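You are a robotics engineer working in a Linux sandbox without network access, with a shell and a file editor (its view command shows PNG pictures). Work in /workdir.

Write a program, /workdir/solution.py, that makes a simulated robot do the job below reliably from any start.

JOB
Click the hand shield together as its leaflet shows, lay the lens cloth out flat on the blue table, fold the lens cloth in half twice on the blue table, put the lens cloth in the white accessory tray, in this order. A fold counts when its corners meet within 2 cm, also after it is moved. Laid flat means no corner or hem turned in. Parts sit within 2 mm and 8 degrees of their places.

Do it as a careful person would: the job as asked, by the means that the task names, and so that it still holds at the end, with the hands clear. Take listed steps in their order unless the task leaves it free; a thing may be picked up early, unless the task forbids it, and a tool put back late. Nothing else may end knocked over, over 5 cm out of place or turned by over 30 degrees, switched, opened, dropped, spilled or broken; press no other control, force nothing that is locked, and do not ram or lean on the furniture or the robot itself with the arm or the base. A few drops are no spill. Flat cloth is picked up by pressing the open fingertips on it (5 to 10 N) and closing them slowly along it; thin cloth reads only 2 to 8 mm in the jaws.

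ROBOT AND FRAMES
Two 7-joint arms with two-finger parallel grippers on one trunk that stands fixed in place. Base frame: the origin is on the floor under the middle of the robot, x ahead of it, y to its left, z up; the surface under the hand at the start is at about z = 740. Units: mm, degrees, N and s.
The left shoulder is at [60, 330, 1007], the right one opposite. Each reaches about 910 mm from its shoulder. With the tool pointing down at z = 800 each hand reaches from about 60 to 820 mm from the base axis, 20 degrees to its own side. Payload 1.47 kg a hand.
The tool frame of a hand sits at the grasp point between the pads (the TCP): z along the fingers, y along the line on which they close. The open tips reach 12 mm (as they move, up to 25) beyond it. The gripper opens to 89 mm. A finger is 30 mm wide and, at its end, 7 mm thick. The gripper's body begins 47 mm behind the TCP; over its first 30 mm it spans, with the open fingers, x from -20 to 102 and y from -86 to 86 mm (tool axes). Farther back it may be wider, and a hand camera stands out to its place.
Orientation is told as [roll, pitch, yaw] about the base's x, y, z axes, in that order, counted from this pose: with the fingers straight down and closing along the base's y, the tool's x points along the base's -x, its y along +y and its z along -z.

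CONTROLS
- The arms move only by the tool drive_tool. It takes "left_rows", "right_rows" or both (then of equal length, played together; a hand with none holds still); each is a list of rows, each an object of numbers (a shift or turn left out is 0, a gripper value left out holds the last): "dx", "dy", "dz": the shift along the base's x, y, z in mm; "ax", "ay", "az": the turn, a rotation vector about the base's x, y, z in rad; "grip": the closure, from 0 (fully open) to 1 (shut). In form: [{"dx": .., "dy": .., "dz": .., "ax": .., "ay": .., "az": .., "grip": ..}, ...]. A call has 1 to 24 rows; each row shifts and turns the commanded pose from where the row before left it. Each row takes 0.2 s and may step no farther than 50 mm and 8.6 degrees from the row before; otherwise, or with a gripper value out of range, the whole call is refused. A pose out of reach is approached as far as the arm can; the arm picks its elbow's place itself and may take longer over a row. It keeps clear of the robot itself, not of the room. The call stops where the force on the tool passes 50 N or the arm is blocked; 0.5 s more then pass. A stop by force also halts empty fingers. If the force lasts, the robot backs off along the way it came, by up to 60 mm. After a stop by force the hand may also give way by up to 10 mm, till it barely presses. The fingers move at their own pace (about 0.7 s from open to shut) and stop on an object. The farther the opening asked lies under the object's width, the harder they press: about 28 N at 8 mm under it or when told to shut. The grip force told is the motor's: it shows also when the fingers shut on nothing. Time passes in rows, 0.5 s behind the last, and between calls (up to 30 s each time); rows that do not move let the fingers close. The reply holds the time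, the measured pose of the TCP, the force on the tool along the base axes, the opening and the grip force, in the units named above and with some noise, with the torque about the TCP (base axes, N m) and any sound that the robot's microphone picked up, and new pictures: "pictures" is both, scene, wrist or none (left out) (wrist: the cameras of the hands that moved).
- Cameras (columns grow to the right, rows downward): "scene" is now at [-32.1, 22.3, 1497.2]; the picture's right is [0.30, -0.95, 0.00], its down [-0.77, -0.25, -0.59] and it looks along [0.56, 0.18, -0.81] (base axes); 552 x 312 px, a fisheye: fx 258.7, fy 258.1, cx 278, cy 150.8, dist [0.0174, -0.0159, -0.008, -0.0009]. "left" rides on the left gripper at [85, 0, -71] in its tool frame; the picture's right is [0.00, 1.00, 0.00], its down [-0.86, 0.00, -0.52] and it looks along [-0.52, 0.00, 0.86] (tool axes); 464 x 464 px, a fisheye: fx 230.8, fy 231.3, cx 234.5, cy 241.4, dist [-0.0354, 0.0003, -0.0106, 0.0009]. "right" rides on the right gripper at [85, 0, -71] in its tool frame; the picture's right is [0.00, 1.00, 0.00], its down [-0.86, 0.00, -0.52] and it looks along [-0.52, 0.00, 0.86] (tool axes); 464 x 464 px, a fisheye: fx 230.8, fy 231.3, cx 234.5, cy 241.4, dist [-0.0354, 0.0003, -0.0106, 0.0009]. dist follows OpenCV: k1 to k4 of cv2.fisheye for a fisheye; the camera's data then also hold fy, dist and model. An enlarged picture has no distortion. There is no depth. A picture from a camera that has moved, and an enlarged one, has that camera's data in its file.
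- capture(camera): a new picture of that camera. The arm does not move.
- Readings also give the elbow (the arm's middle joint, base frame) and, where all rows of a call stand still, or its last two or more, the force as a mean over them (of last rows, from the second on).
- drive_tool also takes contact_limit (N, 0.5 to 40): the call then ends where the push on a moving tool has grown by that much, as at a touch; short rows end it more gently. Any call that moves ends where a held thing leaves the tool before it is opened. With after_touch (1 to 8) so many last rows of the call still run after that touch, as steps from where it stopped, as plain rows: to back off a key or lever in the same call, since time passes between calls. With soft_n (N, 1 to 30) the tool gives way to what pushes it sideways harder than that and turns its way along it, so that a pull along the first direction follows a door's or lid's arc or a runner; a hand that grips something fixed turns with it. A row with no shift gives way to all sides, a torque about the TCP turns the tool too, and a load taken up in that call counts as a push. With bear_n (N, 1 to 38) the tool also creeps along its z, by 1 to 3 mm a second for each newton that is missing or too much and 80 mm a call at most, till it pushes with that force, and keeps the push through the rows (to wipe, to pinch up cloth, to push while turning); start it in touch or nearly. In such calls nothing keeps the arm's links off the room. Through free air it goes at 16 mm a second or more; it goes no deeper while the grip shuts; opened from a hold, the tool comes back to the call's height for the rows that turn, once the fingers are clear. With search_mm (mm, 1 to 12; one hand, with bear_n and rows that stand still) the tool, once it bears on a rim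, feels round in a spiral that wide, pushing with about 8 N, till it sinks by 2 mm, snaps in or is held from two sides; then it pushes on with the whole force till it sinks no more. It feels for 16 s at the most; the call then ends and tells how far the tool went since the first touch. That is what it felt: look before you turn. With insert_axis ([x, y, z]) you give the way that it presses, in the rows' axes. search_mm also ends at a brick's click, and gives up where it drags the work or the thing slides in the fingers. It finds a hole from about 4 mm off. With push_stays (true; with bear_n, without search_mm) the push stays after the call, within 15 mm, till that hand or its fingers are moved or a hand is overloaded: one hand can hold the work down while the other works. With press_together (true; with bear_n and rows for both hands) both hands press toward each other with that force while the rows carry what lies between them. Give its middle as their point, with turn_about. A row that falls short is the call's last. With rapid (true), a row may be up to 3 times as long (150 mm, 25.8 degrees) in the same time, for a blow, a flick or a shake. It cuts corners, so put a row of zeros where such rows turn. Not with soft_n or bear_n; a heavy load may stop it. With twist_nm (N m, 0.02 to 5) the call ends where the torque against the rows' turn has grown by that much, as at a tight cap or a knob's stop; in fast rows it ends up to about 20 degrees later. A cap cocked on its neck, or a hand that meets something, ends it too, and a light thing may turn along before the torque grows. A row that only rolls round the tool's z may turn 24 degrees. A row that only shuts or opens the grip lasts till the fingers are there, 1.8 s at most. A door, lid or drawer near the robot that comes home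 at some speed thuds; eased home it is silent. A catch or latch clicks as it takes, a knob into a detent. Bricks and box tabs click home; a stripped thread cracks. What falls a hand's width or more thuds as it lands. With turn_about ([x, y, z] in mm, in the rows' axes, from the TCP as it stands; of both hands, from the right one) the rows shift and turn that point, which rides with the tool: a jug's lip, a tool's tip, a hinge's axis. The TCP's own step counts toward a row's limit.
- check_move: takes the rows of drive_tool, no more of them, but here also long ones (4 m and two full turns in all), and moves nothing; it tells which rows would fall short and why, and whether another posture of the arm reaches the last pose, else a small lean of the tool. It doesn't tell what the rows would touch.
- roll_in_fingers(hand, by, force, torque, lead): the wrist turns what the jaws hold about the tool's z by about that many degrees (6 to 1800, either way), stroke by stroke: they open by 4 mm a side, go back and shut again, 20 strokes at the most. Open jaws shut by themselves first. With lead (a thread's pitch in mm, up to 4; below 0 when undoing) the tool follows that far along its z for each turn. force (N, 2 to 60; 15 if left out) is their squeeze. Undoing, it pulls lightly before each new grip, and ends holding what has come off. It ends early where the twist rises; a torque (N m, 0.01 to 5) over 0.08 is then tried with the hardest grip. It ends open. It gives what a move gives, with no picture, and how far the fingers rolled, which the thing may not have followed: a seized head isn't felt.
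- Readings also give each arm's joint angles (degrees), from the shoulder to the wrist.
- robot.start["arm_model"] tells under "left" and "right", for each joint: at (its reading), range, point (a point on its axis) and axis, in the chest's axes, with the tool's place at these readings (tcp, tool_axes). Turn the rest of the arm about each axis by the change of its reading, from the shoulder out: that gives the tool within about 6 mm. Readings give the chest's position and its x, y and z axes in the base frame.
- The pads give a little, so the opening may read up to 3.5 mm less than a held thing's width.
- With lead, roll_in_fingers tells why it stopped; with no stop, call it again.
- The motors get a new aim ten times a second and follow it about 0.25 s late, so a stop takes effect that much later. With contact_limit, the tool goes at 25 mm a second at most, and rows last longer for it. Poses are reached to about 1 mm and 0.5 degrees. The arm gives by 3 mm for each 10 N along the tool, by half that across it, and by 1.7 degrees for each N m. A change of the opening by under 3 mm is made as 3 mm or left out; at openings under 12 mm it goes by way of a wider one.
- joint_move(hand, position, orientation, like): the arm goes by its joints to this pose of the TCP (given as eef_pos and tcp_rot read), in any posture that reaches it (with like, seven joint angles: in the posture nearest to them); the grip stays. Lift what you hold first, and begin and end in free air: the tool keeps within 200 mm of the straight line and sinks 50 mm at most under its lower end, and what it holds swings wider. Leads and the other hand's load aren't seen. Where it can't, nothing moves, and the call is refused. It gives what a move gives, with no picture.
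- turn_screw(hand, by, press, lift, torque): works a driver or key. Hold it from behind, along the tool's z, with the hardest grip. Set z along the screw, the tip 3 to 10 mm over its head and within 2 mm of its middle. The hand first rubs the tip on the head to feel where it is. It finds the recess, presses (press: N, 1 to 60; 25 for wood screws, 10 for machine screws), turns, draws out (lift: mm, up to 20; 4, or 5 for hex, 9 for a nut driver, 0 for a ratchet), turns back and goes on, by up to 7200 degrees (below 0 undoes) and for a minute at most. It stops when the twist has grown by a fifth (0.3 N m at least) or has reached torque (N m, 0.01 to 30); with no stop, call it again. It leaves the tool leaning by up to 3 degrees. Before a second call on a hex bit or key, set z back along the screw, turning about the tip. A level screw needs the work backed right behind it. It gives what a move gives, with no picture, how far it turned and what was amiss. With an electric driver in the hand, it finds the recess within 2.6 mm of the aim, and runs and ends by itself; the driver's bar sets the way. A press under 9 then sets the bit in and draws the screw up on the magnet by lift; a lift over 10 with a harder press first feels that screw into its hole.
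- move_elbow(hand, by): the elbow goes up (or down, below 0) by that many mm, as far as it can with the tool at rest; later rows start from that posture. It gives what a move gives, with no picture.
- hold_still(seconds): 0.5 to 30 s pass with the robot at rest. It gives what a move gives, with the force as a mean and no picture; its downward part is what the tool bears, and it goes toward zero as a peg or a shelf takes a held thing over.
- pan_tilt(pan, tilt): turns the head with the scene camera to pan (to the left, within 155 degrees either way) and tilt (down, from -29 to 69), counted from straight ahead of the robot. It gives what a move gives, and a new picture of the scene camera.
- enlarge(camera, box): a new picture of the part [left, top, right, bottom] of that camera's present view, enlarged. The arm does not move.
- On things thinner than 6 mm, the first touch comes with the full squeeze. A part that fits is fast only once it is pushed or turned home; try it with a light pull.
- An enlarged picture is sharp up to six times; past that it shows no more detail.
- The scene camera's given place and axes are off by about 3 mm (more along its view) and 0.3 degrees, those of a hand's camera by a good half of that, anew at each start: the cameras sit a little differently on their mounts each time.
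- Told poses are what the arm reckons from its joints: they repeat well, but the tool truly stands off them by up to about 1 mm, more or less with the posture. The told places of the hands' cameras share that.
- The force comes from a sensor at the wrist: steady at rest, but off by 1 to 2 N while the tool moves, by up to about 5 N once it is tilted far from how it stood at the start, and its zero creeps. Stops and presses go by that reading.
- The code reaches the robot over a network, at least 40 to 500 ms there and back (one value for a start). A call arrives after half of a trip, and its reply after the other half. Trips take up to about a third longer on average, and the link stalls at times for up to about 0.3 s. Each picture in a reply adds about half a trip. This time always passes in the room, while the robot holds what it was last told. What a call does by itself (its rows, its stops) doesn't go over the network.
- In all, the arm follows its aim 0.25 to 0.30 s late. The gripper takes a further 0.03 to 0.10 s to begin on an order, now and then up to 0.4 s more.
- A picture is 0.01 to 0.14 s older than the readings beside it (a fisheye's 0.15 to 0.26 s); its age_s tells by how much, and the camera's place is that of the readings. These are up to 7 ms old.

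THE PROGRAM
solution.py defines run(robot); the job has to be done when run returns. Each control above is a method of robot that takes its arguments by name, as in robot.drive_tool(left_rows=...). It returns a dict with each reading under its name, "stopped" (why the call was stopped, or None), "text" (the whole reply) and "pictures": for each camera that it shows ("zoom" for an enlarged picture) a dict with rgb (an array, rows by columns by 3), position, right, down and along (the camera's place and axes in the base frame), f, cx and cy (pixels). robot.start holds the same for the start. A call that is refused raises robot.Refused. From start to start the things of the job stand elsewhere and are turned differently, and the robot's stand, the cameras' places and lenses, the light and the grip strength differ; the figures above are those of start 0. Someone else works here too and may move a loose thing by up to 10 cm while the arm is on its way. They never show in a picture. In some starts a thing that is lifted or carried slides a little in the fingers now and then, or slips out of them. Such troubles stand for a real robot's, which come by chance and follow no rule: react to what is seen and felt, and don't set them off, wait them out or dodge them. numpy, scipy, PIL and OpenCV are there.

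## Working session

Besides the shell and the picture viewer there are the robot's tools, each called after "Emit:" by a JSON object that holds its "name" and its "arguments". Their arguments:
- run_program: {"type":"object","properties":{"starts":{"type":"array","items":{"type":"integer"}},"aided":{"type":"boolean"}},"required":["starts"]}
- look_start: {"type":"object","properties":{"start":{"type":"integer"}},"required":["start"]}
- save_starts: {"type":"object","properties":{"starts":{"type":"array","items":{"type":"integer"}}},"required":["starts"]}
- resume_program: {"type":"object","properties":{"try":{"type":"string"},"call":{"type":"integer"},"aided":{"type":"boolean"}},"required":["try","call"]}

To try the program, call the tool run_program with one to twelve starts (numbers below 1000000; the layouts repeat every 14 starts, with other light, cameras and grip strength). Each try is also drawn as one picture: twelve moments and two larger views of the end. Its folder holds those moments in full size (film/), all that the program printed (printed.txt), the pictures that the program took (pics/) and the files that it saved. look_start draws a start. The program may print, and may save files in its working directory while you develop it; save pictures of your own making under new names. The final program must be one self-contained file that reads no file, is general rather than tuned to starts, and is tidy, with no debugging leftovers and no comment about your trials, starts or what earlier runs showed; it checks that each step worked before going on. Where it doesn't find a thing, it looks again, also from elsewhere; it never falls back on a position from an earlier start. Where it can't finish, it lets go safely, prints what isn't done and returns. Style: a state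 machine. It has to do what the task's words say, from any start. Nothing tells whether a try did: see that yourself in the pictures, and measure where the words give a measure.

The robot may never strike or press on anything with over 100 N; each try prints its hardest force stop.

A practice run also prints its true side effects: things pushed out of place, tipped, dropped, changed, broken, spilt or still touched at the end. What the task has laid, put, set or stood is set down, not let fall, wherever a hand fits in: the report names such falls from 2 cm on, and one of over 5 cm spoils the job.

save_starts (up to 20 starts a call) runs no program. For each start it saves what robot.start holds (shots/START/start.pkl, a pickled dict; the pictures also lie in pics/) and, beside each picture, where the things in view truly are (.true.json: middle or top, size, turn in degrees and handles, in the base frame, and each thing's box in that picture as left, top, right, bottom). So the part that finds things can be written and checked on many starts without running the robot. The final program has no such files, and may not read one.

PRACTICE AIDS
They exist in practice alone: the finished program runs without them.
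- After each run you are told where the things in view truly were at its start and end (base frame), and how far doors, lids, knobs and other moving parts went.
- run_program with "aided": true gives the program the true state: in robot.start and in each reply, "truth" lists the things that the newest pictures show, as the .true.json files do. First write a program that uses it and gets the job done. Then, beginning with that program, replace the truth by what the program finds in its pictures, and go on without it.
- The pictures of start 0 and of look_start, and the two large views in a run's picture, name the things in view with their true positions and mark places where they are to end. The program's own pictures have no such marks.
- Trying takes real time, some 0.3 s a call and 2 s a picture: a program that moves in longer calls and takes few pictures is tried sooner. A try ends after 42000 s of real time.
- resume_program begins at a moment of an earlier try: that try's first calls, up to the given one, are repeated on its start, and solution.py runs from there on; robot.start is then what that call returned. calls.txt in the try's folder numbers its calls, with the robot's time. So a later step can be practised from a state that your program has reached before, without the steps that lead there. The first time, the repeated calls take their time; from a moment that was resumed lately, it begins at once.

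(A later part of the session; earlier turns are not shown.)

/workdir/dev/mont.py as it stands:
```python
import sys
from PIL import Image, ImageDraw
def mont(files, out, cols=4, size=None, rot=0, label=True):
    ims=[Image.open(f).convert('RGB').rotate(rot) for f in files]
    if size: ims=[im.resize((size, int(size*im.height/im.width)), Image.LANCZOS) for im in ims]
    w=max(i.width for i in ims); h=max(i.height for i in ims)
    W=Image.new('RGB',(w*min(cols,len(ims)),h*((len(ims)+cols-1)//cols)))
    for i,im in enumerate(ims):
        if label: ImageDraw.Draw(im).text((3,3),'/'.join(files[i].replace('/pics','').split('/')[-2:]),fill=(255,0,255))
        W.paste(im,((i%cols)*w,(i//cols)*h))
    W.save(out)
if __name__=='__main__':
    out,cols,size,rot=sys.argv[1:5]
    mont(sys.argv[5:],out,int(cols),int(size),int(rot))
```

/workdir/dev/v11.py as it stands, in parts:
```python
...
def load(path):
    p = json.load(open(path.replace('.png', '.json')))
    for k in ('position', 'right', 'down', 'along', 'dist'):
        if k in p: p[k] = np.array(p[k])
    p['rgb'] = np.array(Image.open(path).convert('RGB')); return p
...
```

```bash
cd /workdir/dev; cat vis.py
```

```text
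# ---------------------------------------------------------------- finding rigid things

def shades(rgb):
    return np.moveaxis(cv2.GaussianBlur(rgb.astype(np.float32), (0, 0), 0.6), 2, 0)


def cyan(rgb):
    r, g, b = shades(rgb)
    return (g + b) / 2 - r


def green(rgb):
    r, g, b = shades(rgb)
    return np.minimum(g - r, 1.5 * (g - b))


def amber(rgb):
    """Yellow, also where it is overexposed to white."""
    r, g, b = shades(rgb)
    return np.maximum(np.minimum(r, g) - b, 2.5 * (np.minimum(r, g) - 195))


def not_red(rgb):
    r, g, _ = shades(rgb)
    return np.minimum(g - r, 0)


def dull(rgb):
    r, g, _ = shades(rgb)
    return g - 1.5 * r


def black(rgb):
    return -shades(rgb).max(0)


def red(rgb):
    r, g, b = shades(rgb)
    return r > 1.4 * np.maximum(g, b) + 5


def colours(pic, points):
    """Red, green and blue where the picture shows these points."""
    pixels = project(pic, points)
    return [ndimage.map_coordinates(shade, pixels.T[::-1], order=1) for shade in shades(pic["rgb"])]


def biggest(mask):
    labels, count = ndimage.label(mask)
    return labels == 1 + np.bincount(labels.ravel())[1:].argmax() if count else mask


def hull(mask):
    """The mask with its dents and holes filled."""
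    points = cv2.findNonZero(mask.astype(np.uint8))
    return mask if points is None else cv2.fillConvexPoly(mask.astype(np.uint8), cv2.convexHull(points), 1) > 0


def oblong(plan, mask):
    """The corners of the smallest oblong round a mask of the plan."""
    return plan.place(cv2.boxPoints(cv2.minAreaRect(cv2.findNonZero(mask.astype(np.uint8)))))


def block(x, y, z, bevel=0.0):
    """The corners of a box with these spans, its edges cut back by bevel."""
    corners = np.array([[a, b, c] for a in x for b in y for c in z], float)
    inward = np.sign(corners.mean(0) - corners) * bevel
    return np.concatenate([corners + inward * (1 - keep) for keep in np.eye(3)]) if bevel else corners


def slab(long, wide, low, high):
    return block((-long / 2, long / 2), (-wide / 2, wide / 2), (low, high))


def edge(a, b, outward, spacing=1.5):
    """Samples along a straight edge, as rows of point, direction and outward vector."""
    a, b = np.array(a, float), np.array(b, float)
    count = max(1, int(length(b - a) / spacing))
    return np.array([[a + (k + 0.5) / count * (b - a), unit(b - a), outward] for k in range(count)], float)


def edge_marks(pic, image, edges, pose, reach):
    """Where the image falls most steeply across each edge sample: pixels, normals and the fall."""
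    here = project(pic, pose(edges[:, 0]))
    along, outward = (project(pic, pose(edges[:, 0] + 0.1 * edges[:, k])) - here for k in (1, 2))
    normal = along[:, ::-1] * [-1, 1] / np.maximum(np.linalg.norm(along, axis=1), 1e-9)[:, None]
    normal *= np.sign((normal * outward).sum(1))[:, None]
    steps = np.arange(-reach - 2, reach + 2.01, 0.25)
    spots = here[:, None] + steps[:, None] * normal[:, None]
    profile = ndimage.map_coordinates(image, [spots[..., 1], spots[..., 0]], order=1, mode="nearest")
    fall = -4 * ndimage.gaussian_filter1d(profile, 2.5, order=1, mode="nearest")[:, 8:-8]
    return here + steps[8:-8][fall.argmax(1), None] * normal, normal, fall.max(1)


def align(views, edges_of, pose, free, reaches, least=3.0):
    """Move a model's edges onto those in the (picture, image) views: the pose, and the share that fits."""
    def moved(values):
        by = np.zeros(6)
        by[list(free)] = values
        return pose.nudged(by)

    def misses(values):
        trial = moved(values)
        return strong * np.concatenate([((project(pic, trial(edges[:, 0])) - pixels) * normal).sum(1)
                                        for pic, edges, pixels, normal, _ in marks])

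    for reach in reaches:
        marks = []
        for pic, image in views:
            edges = edges_of(pic, pose)
            marks.append((pic, edges, *edge_marks(pic, image, edges, pose, reach)))
        strong = np.concatenate([mark[4] > least for mark in marks])
        found = optimize.least_squares(lambda values: np.r_[misses(values), 0.02 * values], np.zeros(len(free)),
                                       loss="cauchy", f_scale=reach / 5, max_nfev=20)
        pose = moved(found.x)
    return pose, float(np.mean(strong & (np.abs(found.fun[:len(strong)]) < reaches[-1] / 2)))


class Model:
    """A rigid thing made of convex blocks, with the shade that sets it off from its surroundings."""

    def __init__(self, name, shade, blocks, gap=0.0):
        self.name, self.shade, self.blocks, self.gap = name, shade, blocks, gap
        self.size = np.concatenate(blocks).max(0) * [2, 2, 1]

    def edges(self, pic, pose):
        """Samples of the outline that this camera sees."""
        eye = pose.inverse()(pic["position"])
        view = frame(-eye, np.cross(eye, [0.3, 1, 0.1]))
        def flatten(points):
            local = (points - eye) @ view
            return (100 * local[..., :2] / local[..., 2:]).astype(np.float32)
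        outlines = [corners[cv2.convexHull(flatten(corners), returnPoints=False).ravel()] for corners in self.blocks]
        samples = []
        for outline in outlines:
            others = [flatten(other) for other in outlines if other is not outline]
            for a, b in zip(outline, np.roll(outline, 1, 0)):
                outward = unit(np.cross(a - eye, b - eye))
                samples += [s for s in edge(a, b, outward * np.sign(outward @ (a - outline.mean(0))))
                            if abs(s[0, 0]) >= self.gap / 2
                            and all(cv2.pointPolygonTest(other, flatten(s[0]).tolist(), True) < -0.3 for other in others)]
        return np.array(samples)

    def fit(self, pic, pose, free=(0, 1, 5), reaches=(8, 4, 2, 1.5), front=np.inf):
        """The pose and the share of the outline that fits; with front, of so many mm at the +x end alone."""
        def edges_of(view, trial):
            edges = self.edges(view, trial)
            return edges[edges[:, 0, 0] > self.size[0] / 2 - front]
        scale = pic["f"] / length(pic["position"] - pose.origin)
        return align([(pic, self.shade(pic["rgb"]))], edges_of, pose, free, [max(2, r * scale) for r in reaches])

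    def stances(self, guess):
        """The ways in which it may rest at a guessed place, each with the freedoms that this leaves."""
        yield guess, (0, 1, 5)

    def locate(self, pic, *guesses):
        """The best fit near the guesses. A tilted, raised or sunken pose is taken only where it fits clearly better."""
        fits = []
        resting = [(*self.fit(pic, stance, free, (11, 7, 3, 1.5)), free) for guess in guesses for stance, free in self.stances(guess)]
        for pose, share, free in sorted(resting, key=lambda fit: -fit[1])[:2]:
            best = share
            for nearer in (0, 16, -14):
                if best > 0.85:
                    break
                start = Pose(pose.origin + nearer * unit(pic["position"] - pose.origin), pose.axes)
                loose, loose_share = self.fit(pic, self.fit(pic, start, free, (9, 4))[0], range(6), (4, 3, 2, 1.5))
                if loose_share > best + 0.08:
                    best, found = loose_share, Pose(loose.origin - 2 * unit(pic["position"] - loose.origin), loose.axes)
            if best > share and max((pose.inverse() @ found).tilt, abs(found.origin[2] - pose.origin[2])) > (3 if best > 0.9 else 6):
                pose = found
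            fits.append((best - 0.08 * (best > share), pose, best))
        return max(fits, key=lambda fit: fit[0])[1:]

    def guesses(self, plan, allowed, count=3):
        """The level poses at which the plan shows this thing's oblong best."""
        image = self.shade(plan.rgb)
        middle = (np.array(image.shape[::-1]) - 1) / 2
        best, best_yaw = np.zeros(image.shape), np.zeros(image.shape)
        for yaw in range(0, 180, 6):
            spin = cv2.getRotationMatrix2D(tuple(middle), -yaw, 1)
            turned = cv2.warpAffine(image, spin, image.shape[::-1], borderMode=cv2.BORDER_REPLICATE)
            sides = []
            for axis in (0, 1):
                half, span = round(self.size[axis] / 2 / plan.step), round(0.9 * self.size[1 - axis] / plan.step)
                slope = np.clip(ndimage.gaussian_filter1d(turned, 0.8, axis, order=1), -15, 15)
                sides += [np.roll(ndimage.uniform_filter1d(ndimage.maximum_filter1d(s * slope, 4, axis), span, 1 - axis), s * half, axis)
                          for s in (-1, 1)]
            score = cv2.warpAffine(np.mean(sides, 0) + np.min(sides, 0), spin, image.shape[::-1], flags=cv2.WARP_INVERSE_MAP)
            best_yaw[score > best] = yaw
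            best = np.maximum(best, score)
        best = ndimage.gaussian_filter(best, 1.0) * (allowed & plan.seen)
        poses = []
        for _ in range(count):
            cell = np.unravel_index(best.argmax(), best.shape)
            if best[cell] < 4:
                break
            poses.append(level([plan.x[cell], plan.y[cell]], plan.z - self.size[2], best_yaw[cell]))
            best[np.hypot(plan.x - plan.x[cell], plan.y - plan.y[cell]) < 35] = 0
        return poses


class GripModel(Model):
    """The grip has a foot at one end, and may have fallen on its side."""

    def stances(self, guess):
        for yaw in (guess.yaw, guess.yaw + 180):
            upright = level(guess.origin, guess.origin[2], yaw)
            yield upright, (0, 1, 5)
            for roll in (90, -90):
                for middle in (12, 30):
                    yield upright.nudged([0, 0, 14, roll, 0, 0]).nudged([0, 0, -middle, 0, 0, 0]), (0, 2, 4)


def calibrate(arm):
    """Find where the hand's camera truly sits from how it sees the open fingers."""
    half = arm.opening / 2
    edges = np.concatenate([e for s in (-1, 1) for e in (
        edge([15, s * (half + 7.29), -2], [15, s * (half + 7.29), 9], [0, s, 0], 0.6),
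        edge([14, s * (half + 3.5), 12.55], [14, s * (half + 6), 12.55], UP, 0.2),
        edge([-11, s * half, 11.98], [11, s * half, 11.98], UP, 1),
        edge([-15.06, s * half, -12], [-15.06, s * half, 7], [-1, 0, 0], 1))])
    arm.lens, views = arm.rig.capture(arm.name), []
    for box in ([95, 270, 175, 350], [294, 270, 374, 350]):
        pic = mounted(arm.rig.enlarge(arm.name, box), Pose(np.zeros(3)))
        views.append((pic, -60 * np.log(shades(pic["rgb"]).max(0) + 20)))
    fingers, share = align(views, lambda pic, pose: edges, Pose(np.zeros(3)), (0, 1, 2), (40, 12, 4, 2), 1.5)
    if share > 0.2 and length(fingers.origin) < 9:
        arm.eye = CAMERA_IN_TOOL - fingers.origin + [0.35, 0.1, -2.2]


CLEAR = Model("clear cover glass", cyan, [slab(108.4, 51.4, 0, 3)])
FILTER = Model("dark green filter glass", green, [slab(108, 51, 2.5, 3)])
RETAINER = Model("yellow retainer", amber, [slab(108.3, 51.3, 0, 12)])
GRIP = GripModel("black grip", black, [block((-55, 55), (-14, 14), (20, 42), 4.5), block((15, 55), (-14.2, 14.2), (0, 20)),
                                       block((-32, -20), (-6, 6), (0, 20))])
HOLDER = Model("window holder", not_red, [slab(115.2, 58.2, 18.2, 18.5)], gap=40)
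SHELL = Model("red shell", lambda rgb: -not_red(rgb), [slab(259, 204, 28.5, 29)])
SOCKET = Model("grip socket", dull, [slab(47.2, 35.2, 0, 9.5)])
```

View /workdir/start0/pics/000_scene.png

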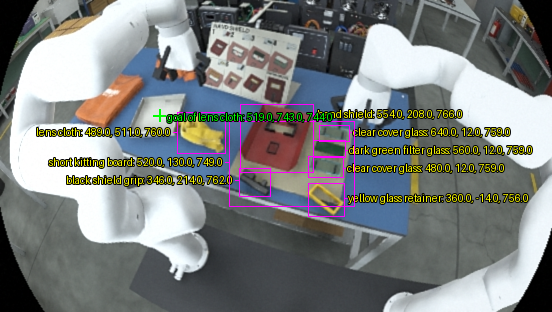

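```bash
cd /workdir; ls runs | tr '\n' ' '; echo; ls runs/012_start1 runs/019_start2 | head -80; grep -h -i "cloth" -A0 shots/2/pics/*scene*.true.json | head -5; python3 - <<'E'
import json,glob
for f in glob.glob('/workdir/shots/2/pics/*.true.json'):
    d=json.load(open(f))
    for t in (d if isinstance(d,list) else d.get('things',d)):
        if 'cloth' in t['name'] or 'tray' in t['name']: print(f[-25:],t)
E
```

```text
002_start1 003_start1 004_start0 004_start1 004_start10 006_start1 007_start1 007_start5 008_start1 008_start11 008_start12 008_start13 008_start15 008_start2 008_start4 008_start5 008_start7 008_start8 009_start0 009_start1 009_start10 009_start11 009_start2 009_start3 009_start4 009_start5 009_start6 009_start7 009_start8 009_start9 010_start6 011_start0 011_start1 011_start10 011_start11 011_start2 011_start3 011_start4 011_start5 011_start6 011_start7 011_start8 011_start9 012_start1 013_start0 013_start1 013_start10 013_start11 013_start2 013_start3 013_start4 013_start5 013_start6 013_start7 013_start8 013_start9 014_start2 015_start2 016_start2 017_start2 018_start2 019_start2 020_start2 021_start2 022_start2 023_start2 024_start16 024_start17 024_start18 024_start19 024_start21 024_start23 024_start25 024_start27 025_start42 025_start43 025_start44 025_start45 025_start46 025_start49 025_start52 025_start53 026_start42 026_start46 026_start49 026_start52 027_start42 027_start44 027_start46 027_start49 027_start52 027_start53 028_start42 028_start44 028_start46 028_start49 028_start52 028_start53 029_start42 029_start44 029_start46 029_start49 029_start52 029_start53 030_start56 030_start58 030_start60 030_start61 030_start63 030_start64 030_start66 030_start67 031_start46 031_start56 031_start59 031_start60 031_start63 031_start67 031_start68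 031_start70 032_start46 032_start56 032_start60 032_start67 032_start68 032_start71 032_start76 032_start81 
runs/012_start1:
calls.txt
film
film.png
log.txt
over_01_flat.pkl
over_02_fold1.pkl
over_03_E.pkl
over_04_E.pkl
over_05_fold2.pkl
over_06_carried.pkl
pics
printed.txt
solution.py

runs/019_start2:
calls.txt
film
film.png
lift.pkl
log.txt
over_01_flat.pkl
over_02_fold1.pkl
over_03_E.pkl
over_04_E.pkl
over_05_fold2.pkl
over_06_open2.pkl
over_07_tray.pkl
pics
printed.txt
solution.py
{"time_s": 0.0, "things": [{"name": "clear cover glass", "centre": [640.0, 12.0, 759.0], "size": [108.0, 51.0, 3.0], "yaw": -90.0, "tilt": 0, "foot_top_z": [758.0, 761.0], "box": [308, 130, 338, 146]}, {"name": "dark green filter glass", "centre": [560.0, 12.0, 759.0], "size": [108.0, 51.0, 3.0], "yaw": -90.0, "tilt": 0, "foot_top_z": [758.0, 761.0], "box": [304, 146, 335, 161]}, {"name": "clear cover glass", "centre": [480.0, 12.0, 759.0], "size": [108.0, 51.0, 3.0], "yaw": -90.0, "tilt": 0, "foot_top_z": [758.0, 761.0], "box": [299, 161, 333, 181]}, {"name": "yellow glass retainer", "centre": [383.0, -55.0, 756.0], "size": [108.0, 51.0, 12.0], "yaw": 46.0, "tilt": 0, "foot_top_z": [750.0, 762.0], "box": [314, 183, 349, 217]}, {"name": "black shield grip", "centre": [384.0, 205.0, 771.0], "size": [28.0, 110.0, 42.0], "yaw": 0.0, "tilt": 0, "foot_top_z": [750.0, 792.0], "box": [237, 172, 270, 187]}, {"name": "lens cloth", "centre": [461.0, 463.0, 760.0], "corners": [[519.0, 377.0, 751.0], [487.0, 577.0, 744.0], [437.0, 580.0, 741.0], [430.0, 335.0, 741.0]], "top_z": 803.0, "own_corners": [[434.0, 566.0, 741.0], [471.0, 438.0, 741.0], [422.0, 347.0, 741.0], [493.0, 382.0, 770.0]], "lies_open": 0.21, "box": [169, 137, 226, 168]}, {"name": "blue table", "top": [670.0, 490.0, 740.0], "size":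 [1580.0, 700.0], "yaw": -90.0}, {"name": "white accessory tray", "top": [500.0, 763.0, 744.0], "size": [210.0, 210.0], "yaw": -86.0}, {"name": "short kitting board", "centre": [520.0, 130.0, 749.0], "size": [385.0, 330.0, 18.0], "yaw": -90.0, "tilt": 0, "foot_top_z": [740.0, 758.0], "box": [220, 128, 341, 208]}, {"name": "hand shield", "centre": [554.0, 208.0, 766.0], "size": [204.0, 257.0, 32.0], "yaw": -90.0, "tilt": 0, "foot_top_z": [750.0, 782.0], "box": [230, 112, 302, 178]}]}
/pics/000_scene.true.json {'name': 'lens cloth', 'centre': [461.0, 463.0, 760.0], 'corners': [[519.0, 377.0, 751.0], [487.0, 577.0, 744.0], [437.0, 580.0, 741.0], [430.0, 335.0, 741.0]], 'top_z': 803.0, 'own_corners': [[434.0, 566.0, 741.0], [471.0, 438.0, 741.0], [422.0, 347.0, 741.0], [493.0, 382.0, 770.0]], 'lies_open': 0.21, 'box': [169, 137, 226, 168]}
/pics/000_scene.true.json {'name': 'white accessory tray', 'top': [500.0, 763.0, 744.0], 'size': [210.0, 210.0], 'yaw': -86.0}
/pics/000_right.true.json {'name': 'lens cloth', 'centre': [461.0, 463.0, 760.0], 'corners': [[519.0, 377.0, 751.0], [487.0, 577.0, 744.0], [437.0, 580.0, 741.0], [430.0, 335.0, 741.0]], 'top_z': 803.0, 'own_corners': [[434.0, 566.0, 741.0], [471.0, 438.0, 741.0], [422.0, 347.0, 741.0], [493.0, 382.0, 770.0]], 'lies_open': 0.21, 'box': [403, 196, 456, 237]}
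/pics/000_right.true.json {'name': 'white accessory tray', 'top': [500.0, 763.0, 744.0], 'size': [210.0, 210.0], 'yaw': -86.0}
2/pics/000_left.true.json {'name': 'lens cloth', 'centre': [461.0, 463.0, 760.0], 'corners': [[519.0, 377.0, 751.0], [487.0, 577.0, 744.0], [437.0, 580.0, 741.0], [430.0, 335.0, 741.0]], 'top_z': 803.0, 'own_corners': [[434.0, 566.0, 741.0], [471.0, 438.0, 741.0], [422.0, 347.0, 741.0], [493.0, 382.0, 770.0]], 'lies_open': 0.21, 'box': [267, 185, 375, 233]}
2/pics/000_left.true.json {'name': 'white accessory tray', 'top': [500.0, 763.0, 744.0], 'size': [210.0, 210.0], 'yaw': -86.0}
```

```bash
cd /workdir; cat dev/off.py dev/v11.py | head -80; for r in 012_start1 016_start2 019_start2 018_start2; do echo == $r; grep -v '^t[0-9]' runs/$r/log.txt | cut -c1-260 | head -50; done
```

```text
import json, glob, sys, pickle
from PIL import Image
from core import *
def load(path):
    p = json.load(open(path.replace('.png', '.json')))
    for k in ('position', 'right', 'down', 'along', 'dist'):
        if k in p: p[k] = np.array(p[k])
    p['rgb'] = np.array(Image.open(path).convert('RGB'))
    return p
def grid(plan, every=10, ref=(0, 0)):
    im = plan.rgb.copy()
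    for x in np.arange(math.ceil((plan.x.min() - ref[0]) / every) * every, plan.x.max() - ref[0], every):
        r = int(round((x + ref[0] - plan.origin[0]) / plan.step)); im[r, ::4] = (0, 255, 0); cv2.putText(im, str(int(x)), (0, r), 0, .35, (255, 255, 255))
    for y in np.arange(math.ceil((plan.y.min() - ref[1]) / every) * every, plan.y.max() - ref[1], every):
        c = int(round((y + ref[1] - plan.origin[1]) / plan.step)); im[::4, c] = (0, 255, 0); cv2.putText(im, str(int(y)), (c, 10), 0, .35, (255, 255, 255))
    return im
def tile(ims, cols, out='/workdir/pics/m.png'):
    ims = [np.dstack([i] * 3) if i.ndim == 2 else i for i in ims]
    h = max(i.shape[0] for i in ims); w = max(i.shape[1] for i in ims)
    W = np.zeros((h * ((len(ims) + cols - 1) // cols), w * min(cols, len(ims)), 3), np.uint8)
    for k, i in enumerate(ims): W[k // cols * h:k // cols * h + i.shape[0], k % cols * w:k % cols * w + i.shape[1]] = i
    Image.fromarray(W).save(out)
import sys, glob, pickle, json; sys.path.insert(0, '/workdir')
import solution as S; S.log = lambda *a: None
from solution import *
from PIL import Image
np.set_printoptions(suppress=True, precision=2, linewidth=200)
def load(path):
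    p = json.load(open(path.replace('.png', '.json')))
    for k in ('position', 'right', 'down', 'along', 'dist'):
        if k in p: p[k] = np.array(p[k])
    p['rgb'] = np.array(Image.open(path).convert('RGB')); return p
def tile(ims, cols, out='/workdir/pics/m.png'):
    h = max(i.shape[0] for i in ims); w = max(i.shape[1] for i in ims)
    W = np.zeros((h * ((len(ims) + cols - 1) // cols), w * min(cols, len(ims)), 3), np.uint8)
    for k, i in enumerate(ims): W[k // cols * h:k // cols * h + i.shape[0], k % cols * w:k % cols * w + i.shape[1]] = i
    Image.fromarray(W).save(out)
def eye_of(run, left):
    z = sorted(glob.glob(run + '/pics/*_zoom.png'))[:4]; z = z[:2] if left else z[2:]
    class A: opening = 88.8; name = ''; eye = None
    class R:
        capture = lambda c: None
        enlarge = lambda c, b: load(z.pop(0))
    A.rig = R; calibrate(A); return A.eye
def draw(im, pic, model, pose, front=1e9, colour=(0, 255, 0)):
    e = model.edges(pic, pose); e = e[e[:, 0, 0] > model.size[0] / 2 - front]
    for q in project(pic, pose(e[:, 0])): cv2.circle(im, tuple(np.round(q).astype(int).tolist()), 1, colour, -1)
    return im
def tr(T, name, near=None): return min((t for t in T if name in t['name']), key=lambda t: 0 if near is None else length(near - t['centre']))
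if __name__ == '__main__':
  ims = []
  for run in sorted(glob.glob('/workdir/runs/025_start*')):
    eye = eye_of(run, int(run[-2:]) % 14 in (0, 2, 3, 6, 9, 10)); print(run, eye - CAMERA_IN_TOOL)
    for f in sorted(glob.glob(run + '/p_*.pkl')):
        pic, P, R, w, T = pickle.load(open(f, 'rb')); pic['position'] = P + R @ eye; hand = Pose(P, R); tag = f.split('/')[-1][2:-4]
        if tag[:3] in ('002', '003'):
            m, t = (HOLDER, np.array(tr(T, 'hand sh')['centre']) + [46, 0, -13]) if tag[:3] == '002' else (CLEAR, np.array(tr(T, 'cover', pic['position'])['centre']) - UP)
            p, s = m.fit(pic, level(t, t[2], 90)); print('  ', tag, p.origin - t, round(p.yaw, 2), round(s, 2))
        if 'size_up' in tag or 'line_up' in tag:
            t = tr(T, 'glass', P); m = CLEAR if 'cover' in t['name'] else FILTER; g = hand @ PARTS[0].hold
            p, s = m.fit(pic, g, (0, 1, 2, 4), (8, 4, 2, 1.5, 1)); d = g.inverse() @ p
            print('  ', tag, m.name[:5], 'fit', d.origin, np.degrees(rotvec(d.axes))[1].round(1), round(s, 2), 'true', g.inverse()(t['centre']) - 1.5 * UP)
            if 'line_up' in tag:
                c = np.array(tr(T, 'hand sh')['centre']); h, s = HOLDER.fit(pic, level(c[:2] + [46, 0], 753, g.yaw), (0, 1), (4, 2, 1, .7), front=10); print('      holder', h.origin - c - [46, 0, -13], s)
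                ims.append(draw(draw(pic['rgb'].copy(), pic, m, p), pic, HOLDER, h, 10, (255, 255, 0)))
  tile(ims, 4)
== 012_start1
   cloth flat [[685, 487, 741], [669, 194, 742], [383, 219, 741], [395, 506, 749]] 749.0 0.97
GRIP right [528. 234. 743. 267.   1.  15.] 42 -> 2.1 27.6
GRIP left [539. 477. 743. 267.  -1. -12.] 42 -> 2.1 27.7
   cloth hang1 [[661, 364, 776], [370, 351, 776], [370, 379, 782], [660, 371, 774]] 920.0 0.11
   cloth laid1 [[664, 362, 741], [365, 366, 741], [372, 361, 742], [664, 370, 742]] 769.0 0.48
   cloth fold1 [[664, 361, 741], [366, 366, 741], [373, 362, 742], [664, 369, 743]] 754.0 0.51
   cloth E [[664, 361, 741], [366, 366, 741], [373, 362, 742], [664, 369, 743]] 754.0 0.51
GRIP left [518. 350. 744. 270.  -0. -18.] 42 -> 3.2 28.2
   cloth E [[659, 362, 742], [383, 370, 741], [388, 364, 742], [659, 365, 744]] 756.0 0.48
GRIP left [518. 350. 744. 270.  -0. -18.] 42 -> 4.4 5.2
GRIP right [517. 247. 747. 270.   0.  33.] 42 -> 3.2 2.5
   cloth hang2 [[559, 360, 761], [559, 354, 761], [546, 355, 777], [566, 360, 769]] 913.0 0.08
   cloth laid2 [[556, 350, 743], [553, 346, 741], [528, 355, 741], [553, 351, 744]] 769.0 0.23
   cloth fold2 [[555, 350, 744], [553, 346, 741], [528, 355, 741], [547, 353, 745]] 760.0 0.26
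GRIP left [429. 245. 742. 220.   6.   5.] 36 -> 1.5 27.8
   cloth carried [[682, 511, 800], [638, 494, 776], [617, 487, 781], [682, 514, 812]] 962.0 0.12
   cloth carried [[651, 452, 745], [648, 452, 742], [624, 454, 741], [633, 464, 742]] 774.0 0.22
== 016_start2
   cloth flat [[611, 656, 746], [320, 635, 741], [341, 341, 741], [633, 360, 741]] 747.0 1.0
flat area 1.006 [[339, 341], [316, 632], [609, 655], [632, 364]] size 294 292 corner gaps [5, 5, 0, 2] side gaps [1, 1, 1, 1]
GRIP right [484. 376. 750. 274.  -3.  45.] 42 -> 2.5 4.6
GRIP left [465. 622. 743. 274.   1. -12.] 42 -> 2.5 6.9
   cloth hang1 [[598, 562, 781], [590, 568, 782], [308, 495, 782], [316, 486, 772]] 915.0 0.15
   cloth hang1b [[598, 561, 781], [590, 567, 782], [309, 494, 783], [317, 485, 772]] 915.0 0.15
   cloth mid1 [[591, 552, 741], [585, 559, 742], [300, 487, 741], [314, 473, 741]] 865.0 0.22
   cloth laid1 [[611, 471, 741], [606, 480, 741], [310, 456, 741], [314, 459, 741]] 780.0 0.47
   cloth fold1 [[611, 471, 741], [605, 479, 742], [311, 457, 741], [314, 459, 741]] 756.0 0.5
fold1 area 0.540 [[318, 307], [306, 463], [603, 486], [616, 331]] size 298 156 corner gaps [5, 4, 6, 14] side gaps [5, 2, 1, 3]
   cloth open [[611, 471, 741], [605, 479, 742], [311, 457, 741], [314, 459, 741]] 756.0 0.5
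   cloth open [[611, 471, 741], [605, 479, 742], [311, 457, 741], [314, 459, 741]] 756.0 0.5
   cloth E [[611, 471, 741], [605, 479, 742], [311, 457, 741], [314, 459, 741]] 756.0 0.5
E hem [-2.8 -2.3 -1.9]
GRIP left [456. 451. 744. 274.   1. -18.] 42 -> 2.0 28.3
   cloth E lifted [[592, 487, 741], [580, 494, 742], [328, 475, 741], [331, 476, 741]] 772.0 0.46
   cloth O [[594, 486, 741], [578, 519, 742], [324, 501, 741], [329, 476, 741]] 773.0 0.5
O hem 33.465919904108546 [-8.9 -6.7 20.6]
GRIP right [463. 371. 748. 274.  -3.  36.] 42 -> 3.1 3.4
   cloth E 60 [[578, 474, 741], [556, 513, 741], [347, 501, 741], [344, 467, 741]] 815.0 0.41
   cloth hang2 [[511, 432, 741], [518, 509, 770], [513, 509, 768], [498, 416, 741]] 915.0 0.1
   cloth laid2 [[508, 425, 741], [480, 494, 744], [454, 517, 748], [495, 421, 741]] 772.0 0.29
   cloth fold2 [[509, 425, 741], [465, 502, 747], [453, 518, 745], [496, 422, 741]] 767.0 0.31
fold2 area 0.340 [[334, 319], [315, 502], [476, 519], [495, 335]] size 162 185 corner gaps [26, 5, 21, 10] side gaps [16, 7, 1, 14]
   cloth open2 [[509, 425, 741], [465, 502, 747], [453, 518, 745], [496, 422, 741]] 767.0 0.31
GRIP left [346. 335. 743. 235.  -7. -10.] 40 -> 1.7 27.9
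   cloth carried [[404, 867, 810], [348, 887, 801], [365, 865, 757], [427, 848, 772]] 984.0 0.13
   cloth tray [[467, 829, 749], [430, 862, 750], [396, 862, 745], [480, 834, 749]] 784.0 0.26
== 019_start2
   cloth flat [[611, 656, 746], [320, 635, 741], [341, 341, 741], [633, 360, 741]] 747.0 1.0
flat area 1.006 [[339, 342], [316, 633], [609, 656], [632, 364]] size 294 292 corner gaps [4, 5, 0, 2] side gaps [1, 1, 1, 1]
GRIP right [484. 375. 750. 274.  -3.  44.] 42 -> 2.0 5.6 [-0.6  0.4  6.7]
GRIP left [464. 623. 743. 274.   1. -12.] 42 -> 2.5 3.6 [ 0.1 -0.9  7.4]
   cloth hang1 [[602, 561, 778], [595, 570, 777], [312, 493, 785], [319, 485, 774]] 915.0 0.13
   cloth fold1 [[615, 482, 741], [611, 494, 741], [317, 463, 741], [319, 459, 741]] 757.0 0.5
fold1 area 0.526 [[331, 318], [313, 467], [606, 502], [624, 353]] size 295 151 corner gaps [1, 5, 6, 4] side gaps [2, 1, 1, 2]
   cloth E [[615, 482, 741], [611, 494, 741], [317, 463, 741], [319, 459, 741]] 757.0 0.5
hem [-3.  -2.5 -2. ]
   cloth E [[615, 482, 741], [611, 494, 741], [317, 463, 741], [319, 459, 741]] 757.0 0.5
hem [-3.4 -2.9 -2.4]
O [155.06826599  31.84914565] 45.0
GRIP right [474. 364. 750. 277.  -5.  45.] 54 -> 2.8 7.8 [-0.   2.4  6.7]
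GRIP left [463. 461. 744. 277.   2. -18.] 54 -> 3.1 6.5 [ 0.1 -1.   5.3]
   cloth E lifted [[602, 479, 741], [588, 496, 741], [348, 463, 741], [346, 460, 741]] 768.0 0.43
   cloth hang2 [[317, 424, 741], [325, 444, 757], [313, 459, 771], [323, 448, 768]] 908.0 0.08
   cloth laid2 [[341, 428, 747], [371, 457, 748], [363, 470, 749], [370, 453, 741]] 773.0 0.24
   cloth fold2 [[341, 428, 745], [370, 457, 748], [363, 470, 748], [370, 453, 740]] 769.0 0.27
fold2 area 0.282 [[370, 310], [343, 467], [495, 492], [521, 335]] size 154 159 corner gaps [8, 15, 6, 10] side gaps [7, 9, 4, 3]
   cloth open2 [[341, 428, 745], [370, 457, 748], [363, 470, 748], [370, 453, 740]] 769.0 0.27
GRIP left [505. 348. 743. 323.  10.  -7.] 40 -> 7.3 22.8 [-0.2  1.3 12.9]
   cloth carried [[408, 394, 792], [454, 414, 791], [404, 412, 792], [413, 396, 799]] 988.0 0.14
   cloth tray [[445, 352, 743], [498, 388, 741], [456, 386, 745], [454, 355, 741]] 818.0 0.16
== 018_start2
GRIP left [456. 450. 744. 275.   1. -18.] 62 -> 3.1 6.7
   cloth E lifted [[583, 486, 741], [562, 496, 742], [345, 486, 741], [343, 485, 741]] 772.0 0.45
   cloth O [[586, 506, 741], [568, 520, 742], [338, 515, 741], [327, 503, 741]] 773.0 0.45
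O hem 41.5 [ 1.3  2.1 22.1]
GRIP right [462. 387. 749. 275.  -3.  42.] 62 -> 2.8 9.1
   cloth E 60 [[555, 483, 741], [543, 502, 742], [361, 504, 741], [351, 492, 741]] 830.0 0.32
   cloth hang2 [[518, 477, 757], [514, 490, 770], [500, 509, 775], [513, 488, 756]] 920.0 0.08
   cloth laid2 [[480, 473, 741], [470, 491, 745], [438, 521, 747], [475, 496, 744]] 786.0 0.23
   cloth fold2 [[473, 454, 742], [456, 475, 746], [439, 518, 747], [474, 490, 745]] 762.0 0.31
fold2 area 0.323 [[300, 343], [303, 515], [469, 513], [467, 341]] size 167 173 corner gaps [10, 11, 20, 25] side gaps [10, 4, 7, 5]
   cloth open2 [[473, 454, 742], [456, 475, 746], [439, 518, 747], [474, 490, 745]] 762.0 0.31
GRIP left [315. 357. 743. 225.  -8.  -9.] 40 -> 3.1 28.7
   cloth carried [[381, 899, 840], [359, 896, 845], [361, 849, 805], [364, 870, 806]] 1008.0 0.11
   cloth tray [[464, 856, 749], [445, 840, 750], [402, 821, 749], [415, 837, 756]] 777.0 0.28
```

```bash
cd /workdir; ls runs/019_start2/pics runs/020_start2 runs/020_start2/pics runs/016_start2/pics | head -120; for r in 020_start2 ; do echo == $r; grep -v '^t[0-9]' runs/$r/log.txt | cut -c1-260 | head -50; done
```

```text
runs/016_start2/pics:
136_left.json
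136_left.png
143_left.json
143_left.png
151_scene.json
151_scene.png
152_zoom.json
152_zoom.png
154_zoom.json
154_zoom.png
156_zoom.json
156_zoom.png
158_zoom.json
158_zoom.png
164_left.json
164_left.png
166_zoom.json
166_zoom.png
168_zoom.json
168_zoom.png
171_zoom.json
171_zoom.png
177_zoom.json
177_zoom.png
181_right.json
181_right.png
182_zoom.json
182_zoom.png
189_left.json
189_left.png
190_right.json
190_right.png
192_zoom.json
192_zoom.png
194_zoom.json
194_zoom.png
200_left.json
200_left.png
202_zoom.json
202_zoom.png
214_zoom.json
214_zoom.png
223_left.json
223_left.png

runs/019_start2/pics:
136_left.json
136_left.png
139_left.json
139_left.png
147_scene.json
147_scene.png
148_zoom.json
148_zoom.png
155_left.json
155_left.png
158_zoom.json
158_zoom.png
161_zoom.json
161_zoom.png
168_zoom.json
168_zoom.png
169_right.json
169_right.png
172_zoom.json
172_zoom.png
173_left.json
173_left.png
174_right.json
174_right.png
176_zoom.json
176_zoom.png
182_left.json
182_left.png
184_zoom.json
184_zoom.png
196_zoom.json
196_zoom.png
207_left.json
207_left.png

runs/020_start2:
calls.txt
film
film.png
lift.pkl
log.txt
over_01_flat.pkl
over_02_fold1.pkl
over_03_O.pkl
over_04_E.pkl
over_05_E2.pkl
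over_06_E3.pkl
over_07_fold2.pkl
over_08_open2.pkl
over_09_tray.pkl
pics
printed.txt
solution.py

runs/020_start2/pics:
136_left.json
136_left.png
139_left.json
139_left.png
147_scene.json
147_scene.png
148_zoom.json
148_zoom.png
155_left.json
155_left.png
158_zoom.json
158_zoom.png
161_zoom.json
161_zoom.png
167_zoom.json
167_zoom.png
170_zoom.json
170_zoom.png
== 020_start2
   cloth flat [[611, 656, 746], [320, 635, 741], [341, 341, 741], [633, 360, 741]] 747.0 1.0
flat area 1.006 [[339, 341], [316, 633], [609, 656], [632, 364]] size 294 292 corner gaps [4, 5, 0, 2] side gaps [1, 1, 1, 1]
GRIP right [481. 375. 750. 275.  -4.  44.] 42 -> 2.5 3.9 [0.4 0.7 7.4]
GRIP left [458. 622. 743. 275.   1. -12.] 42 -> 2.0 28.0 [-0.2 -0.3  7.3]
   cloth hang1 [[587, 541, 760], [600, 554, 793], [314, 494, 792], [306, 487, 781]] 916.0 0.14
   cloth fold1 [[590, 441, 741], [598, 476, 741], [308, 440, 742], [306, 448, 740]] 766.0 0.44
fold1 area 0.475 [[313, 311], [296, 445], [592, 484], [609, 350]] size 299 135 corner gaps [1, 3, 5, 3] side gaps [2, 6, 2, 2]
   cloth O [[590, 441, 741], [598, 476, 741], [308, 440, 742], [306, 448, 740]] 766.0 0.44
hem [-1.2 -0.9 -0.5]
   cloth E [[590, 441, 741], [598, 476, 741], [308, 440, 742], [306, 448, 740]] 766.0 0.44
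hem [-4.3 -2.1 -1.1]
   cloth  [[590, 441, 741], [598, 476, 741], [308, 440, 742], [306, 448, 740]] 766.0 0.44
protrudes -12.734011437038136 drag 19.734011437038134
O [137.18602858  39.45390411] [455.73015493 373.0396108  748.42541032 277.48177425  -4.81779988
  36.68499427]
   cloth E2 [[589, 437, 741], [593, 468, 743], [318, 437, 742], [311, 447, 741]] 768.0 0.44
hem [-14.7 -13.7 -12.9]
   cloth E3 [[589, 437, 741], [593, 468, 743], [318, 437, 742], [311, 447, 741]] 768.0 0.44
GRIP 2.0 2.8
   cloth E lifted [[585, 410, 742], [579, 442, 741], [337, 435, 742], [320, 444, 741]] 770.0 0.37
   cloth hang2 [[343, 412, 741], [375, 472, 770], [346, 481, 774], [355, 440, 741]] 915.0 0.12
   cloth laid2 [[402, 403, 769], [421, 470, 742], [403, 473, 741], [402, 413, 743]] 793.0 0.23
   cloth fold2 [[397, 403, 768], [421, 470, 743], [402, 480, 741], [403, 413, 742]] 779.0 0.24
fold2 area 0.264 [[351, 340], [383, 486], [532, 454], [501, 308]] size 153 149 corner gaps [8, 16, 6, 10] side gaps [4, 14, 1, 1]
   cloth open2 [[397, 403, 768], [421, 470, 743], [402, 480, 741], [403, 413, 742]] 779.0 0.24
GRIP left [489. 325. 743. 124.   7. -10.] 40 -> 0.0 20.1 [-0.1  2.2 45.6]
GRIP left [489. 325. 743. 124.   7. -10.] 46 -> 3.6 3.4 [-0.4 -0.2 11.7]
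   cloth carried [[406, 826, 799], [423, 847, 807], [346, 859, 823], [405, 820, 796]] 992.0 0.13
   cloth tray [[426, 835, 751], [455, 822, 745], [430, 827, 757], [449, 791, 747]] 784.0 0.24
```

```bash
cd /workdir; python3 dev/mont.py pics/m.png 4 460 0 runs/019_start2/pics/{139_left,148_zoom,155_left,161_zoom,168_zoom,172_zoom,176_zoom,182_left}.png runs/016_start2/pics/{156_zoom,158_zoom,166_zoom,168_zoom}.png
```

```text
(no output)
```

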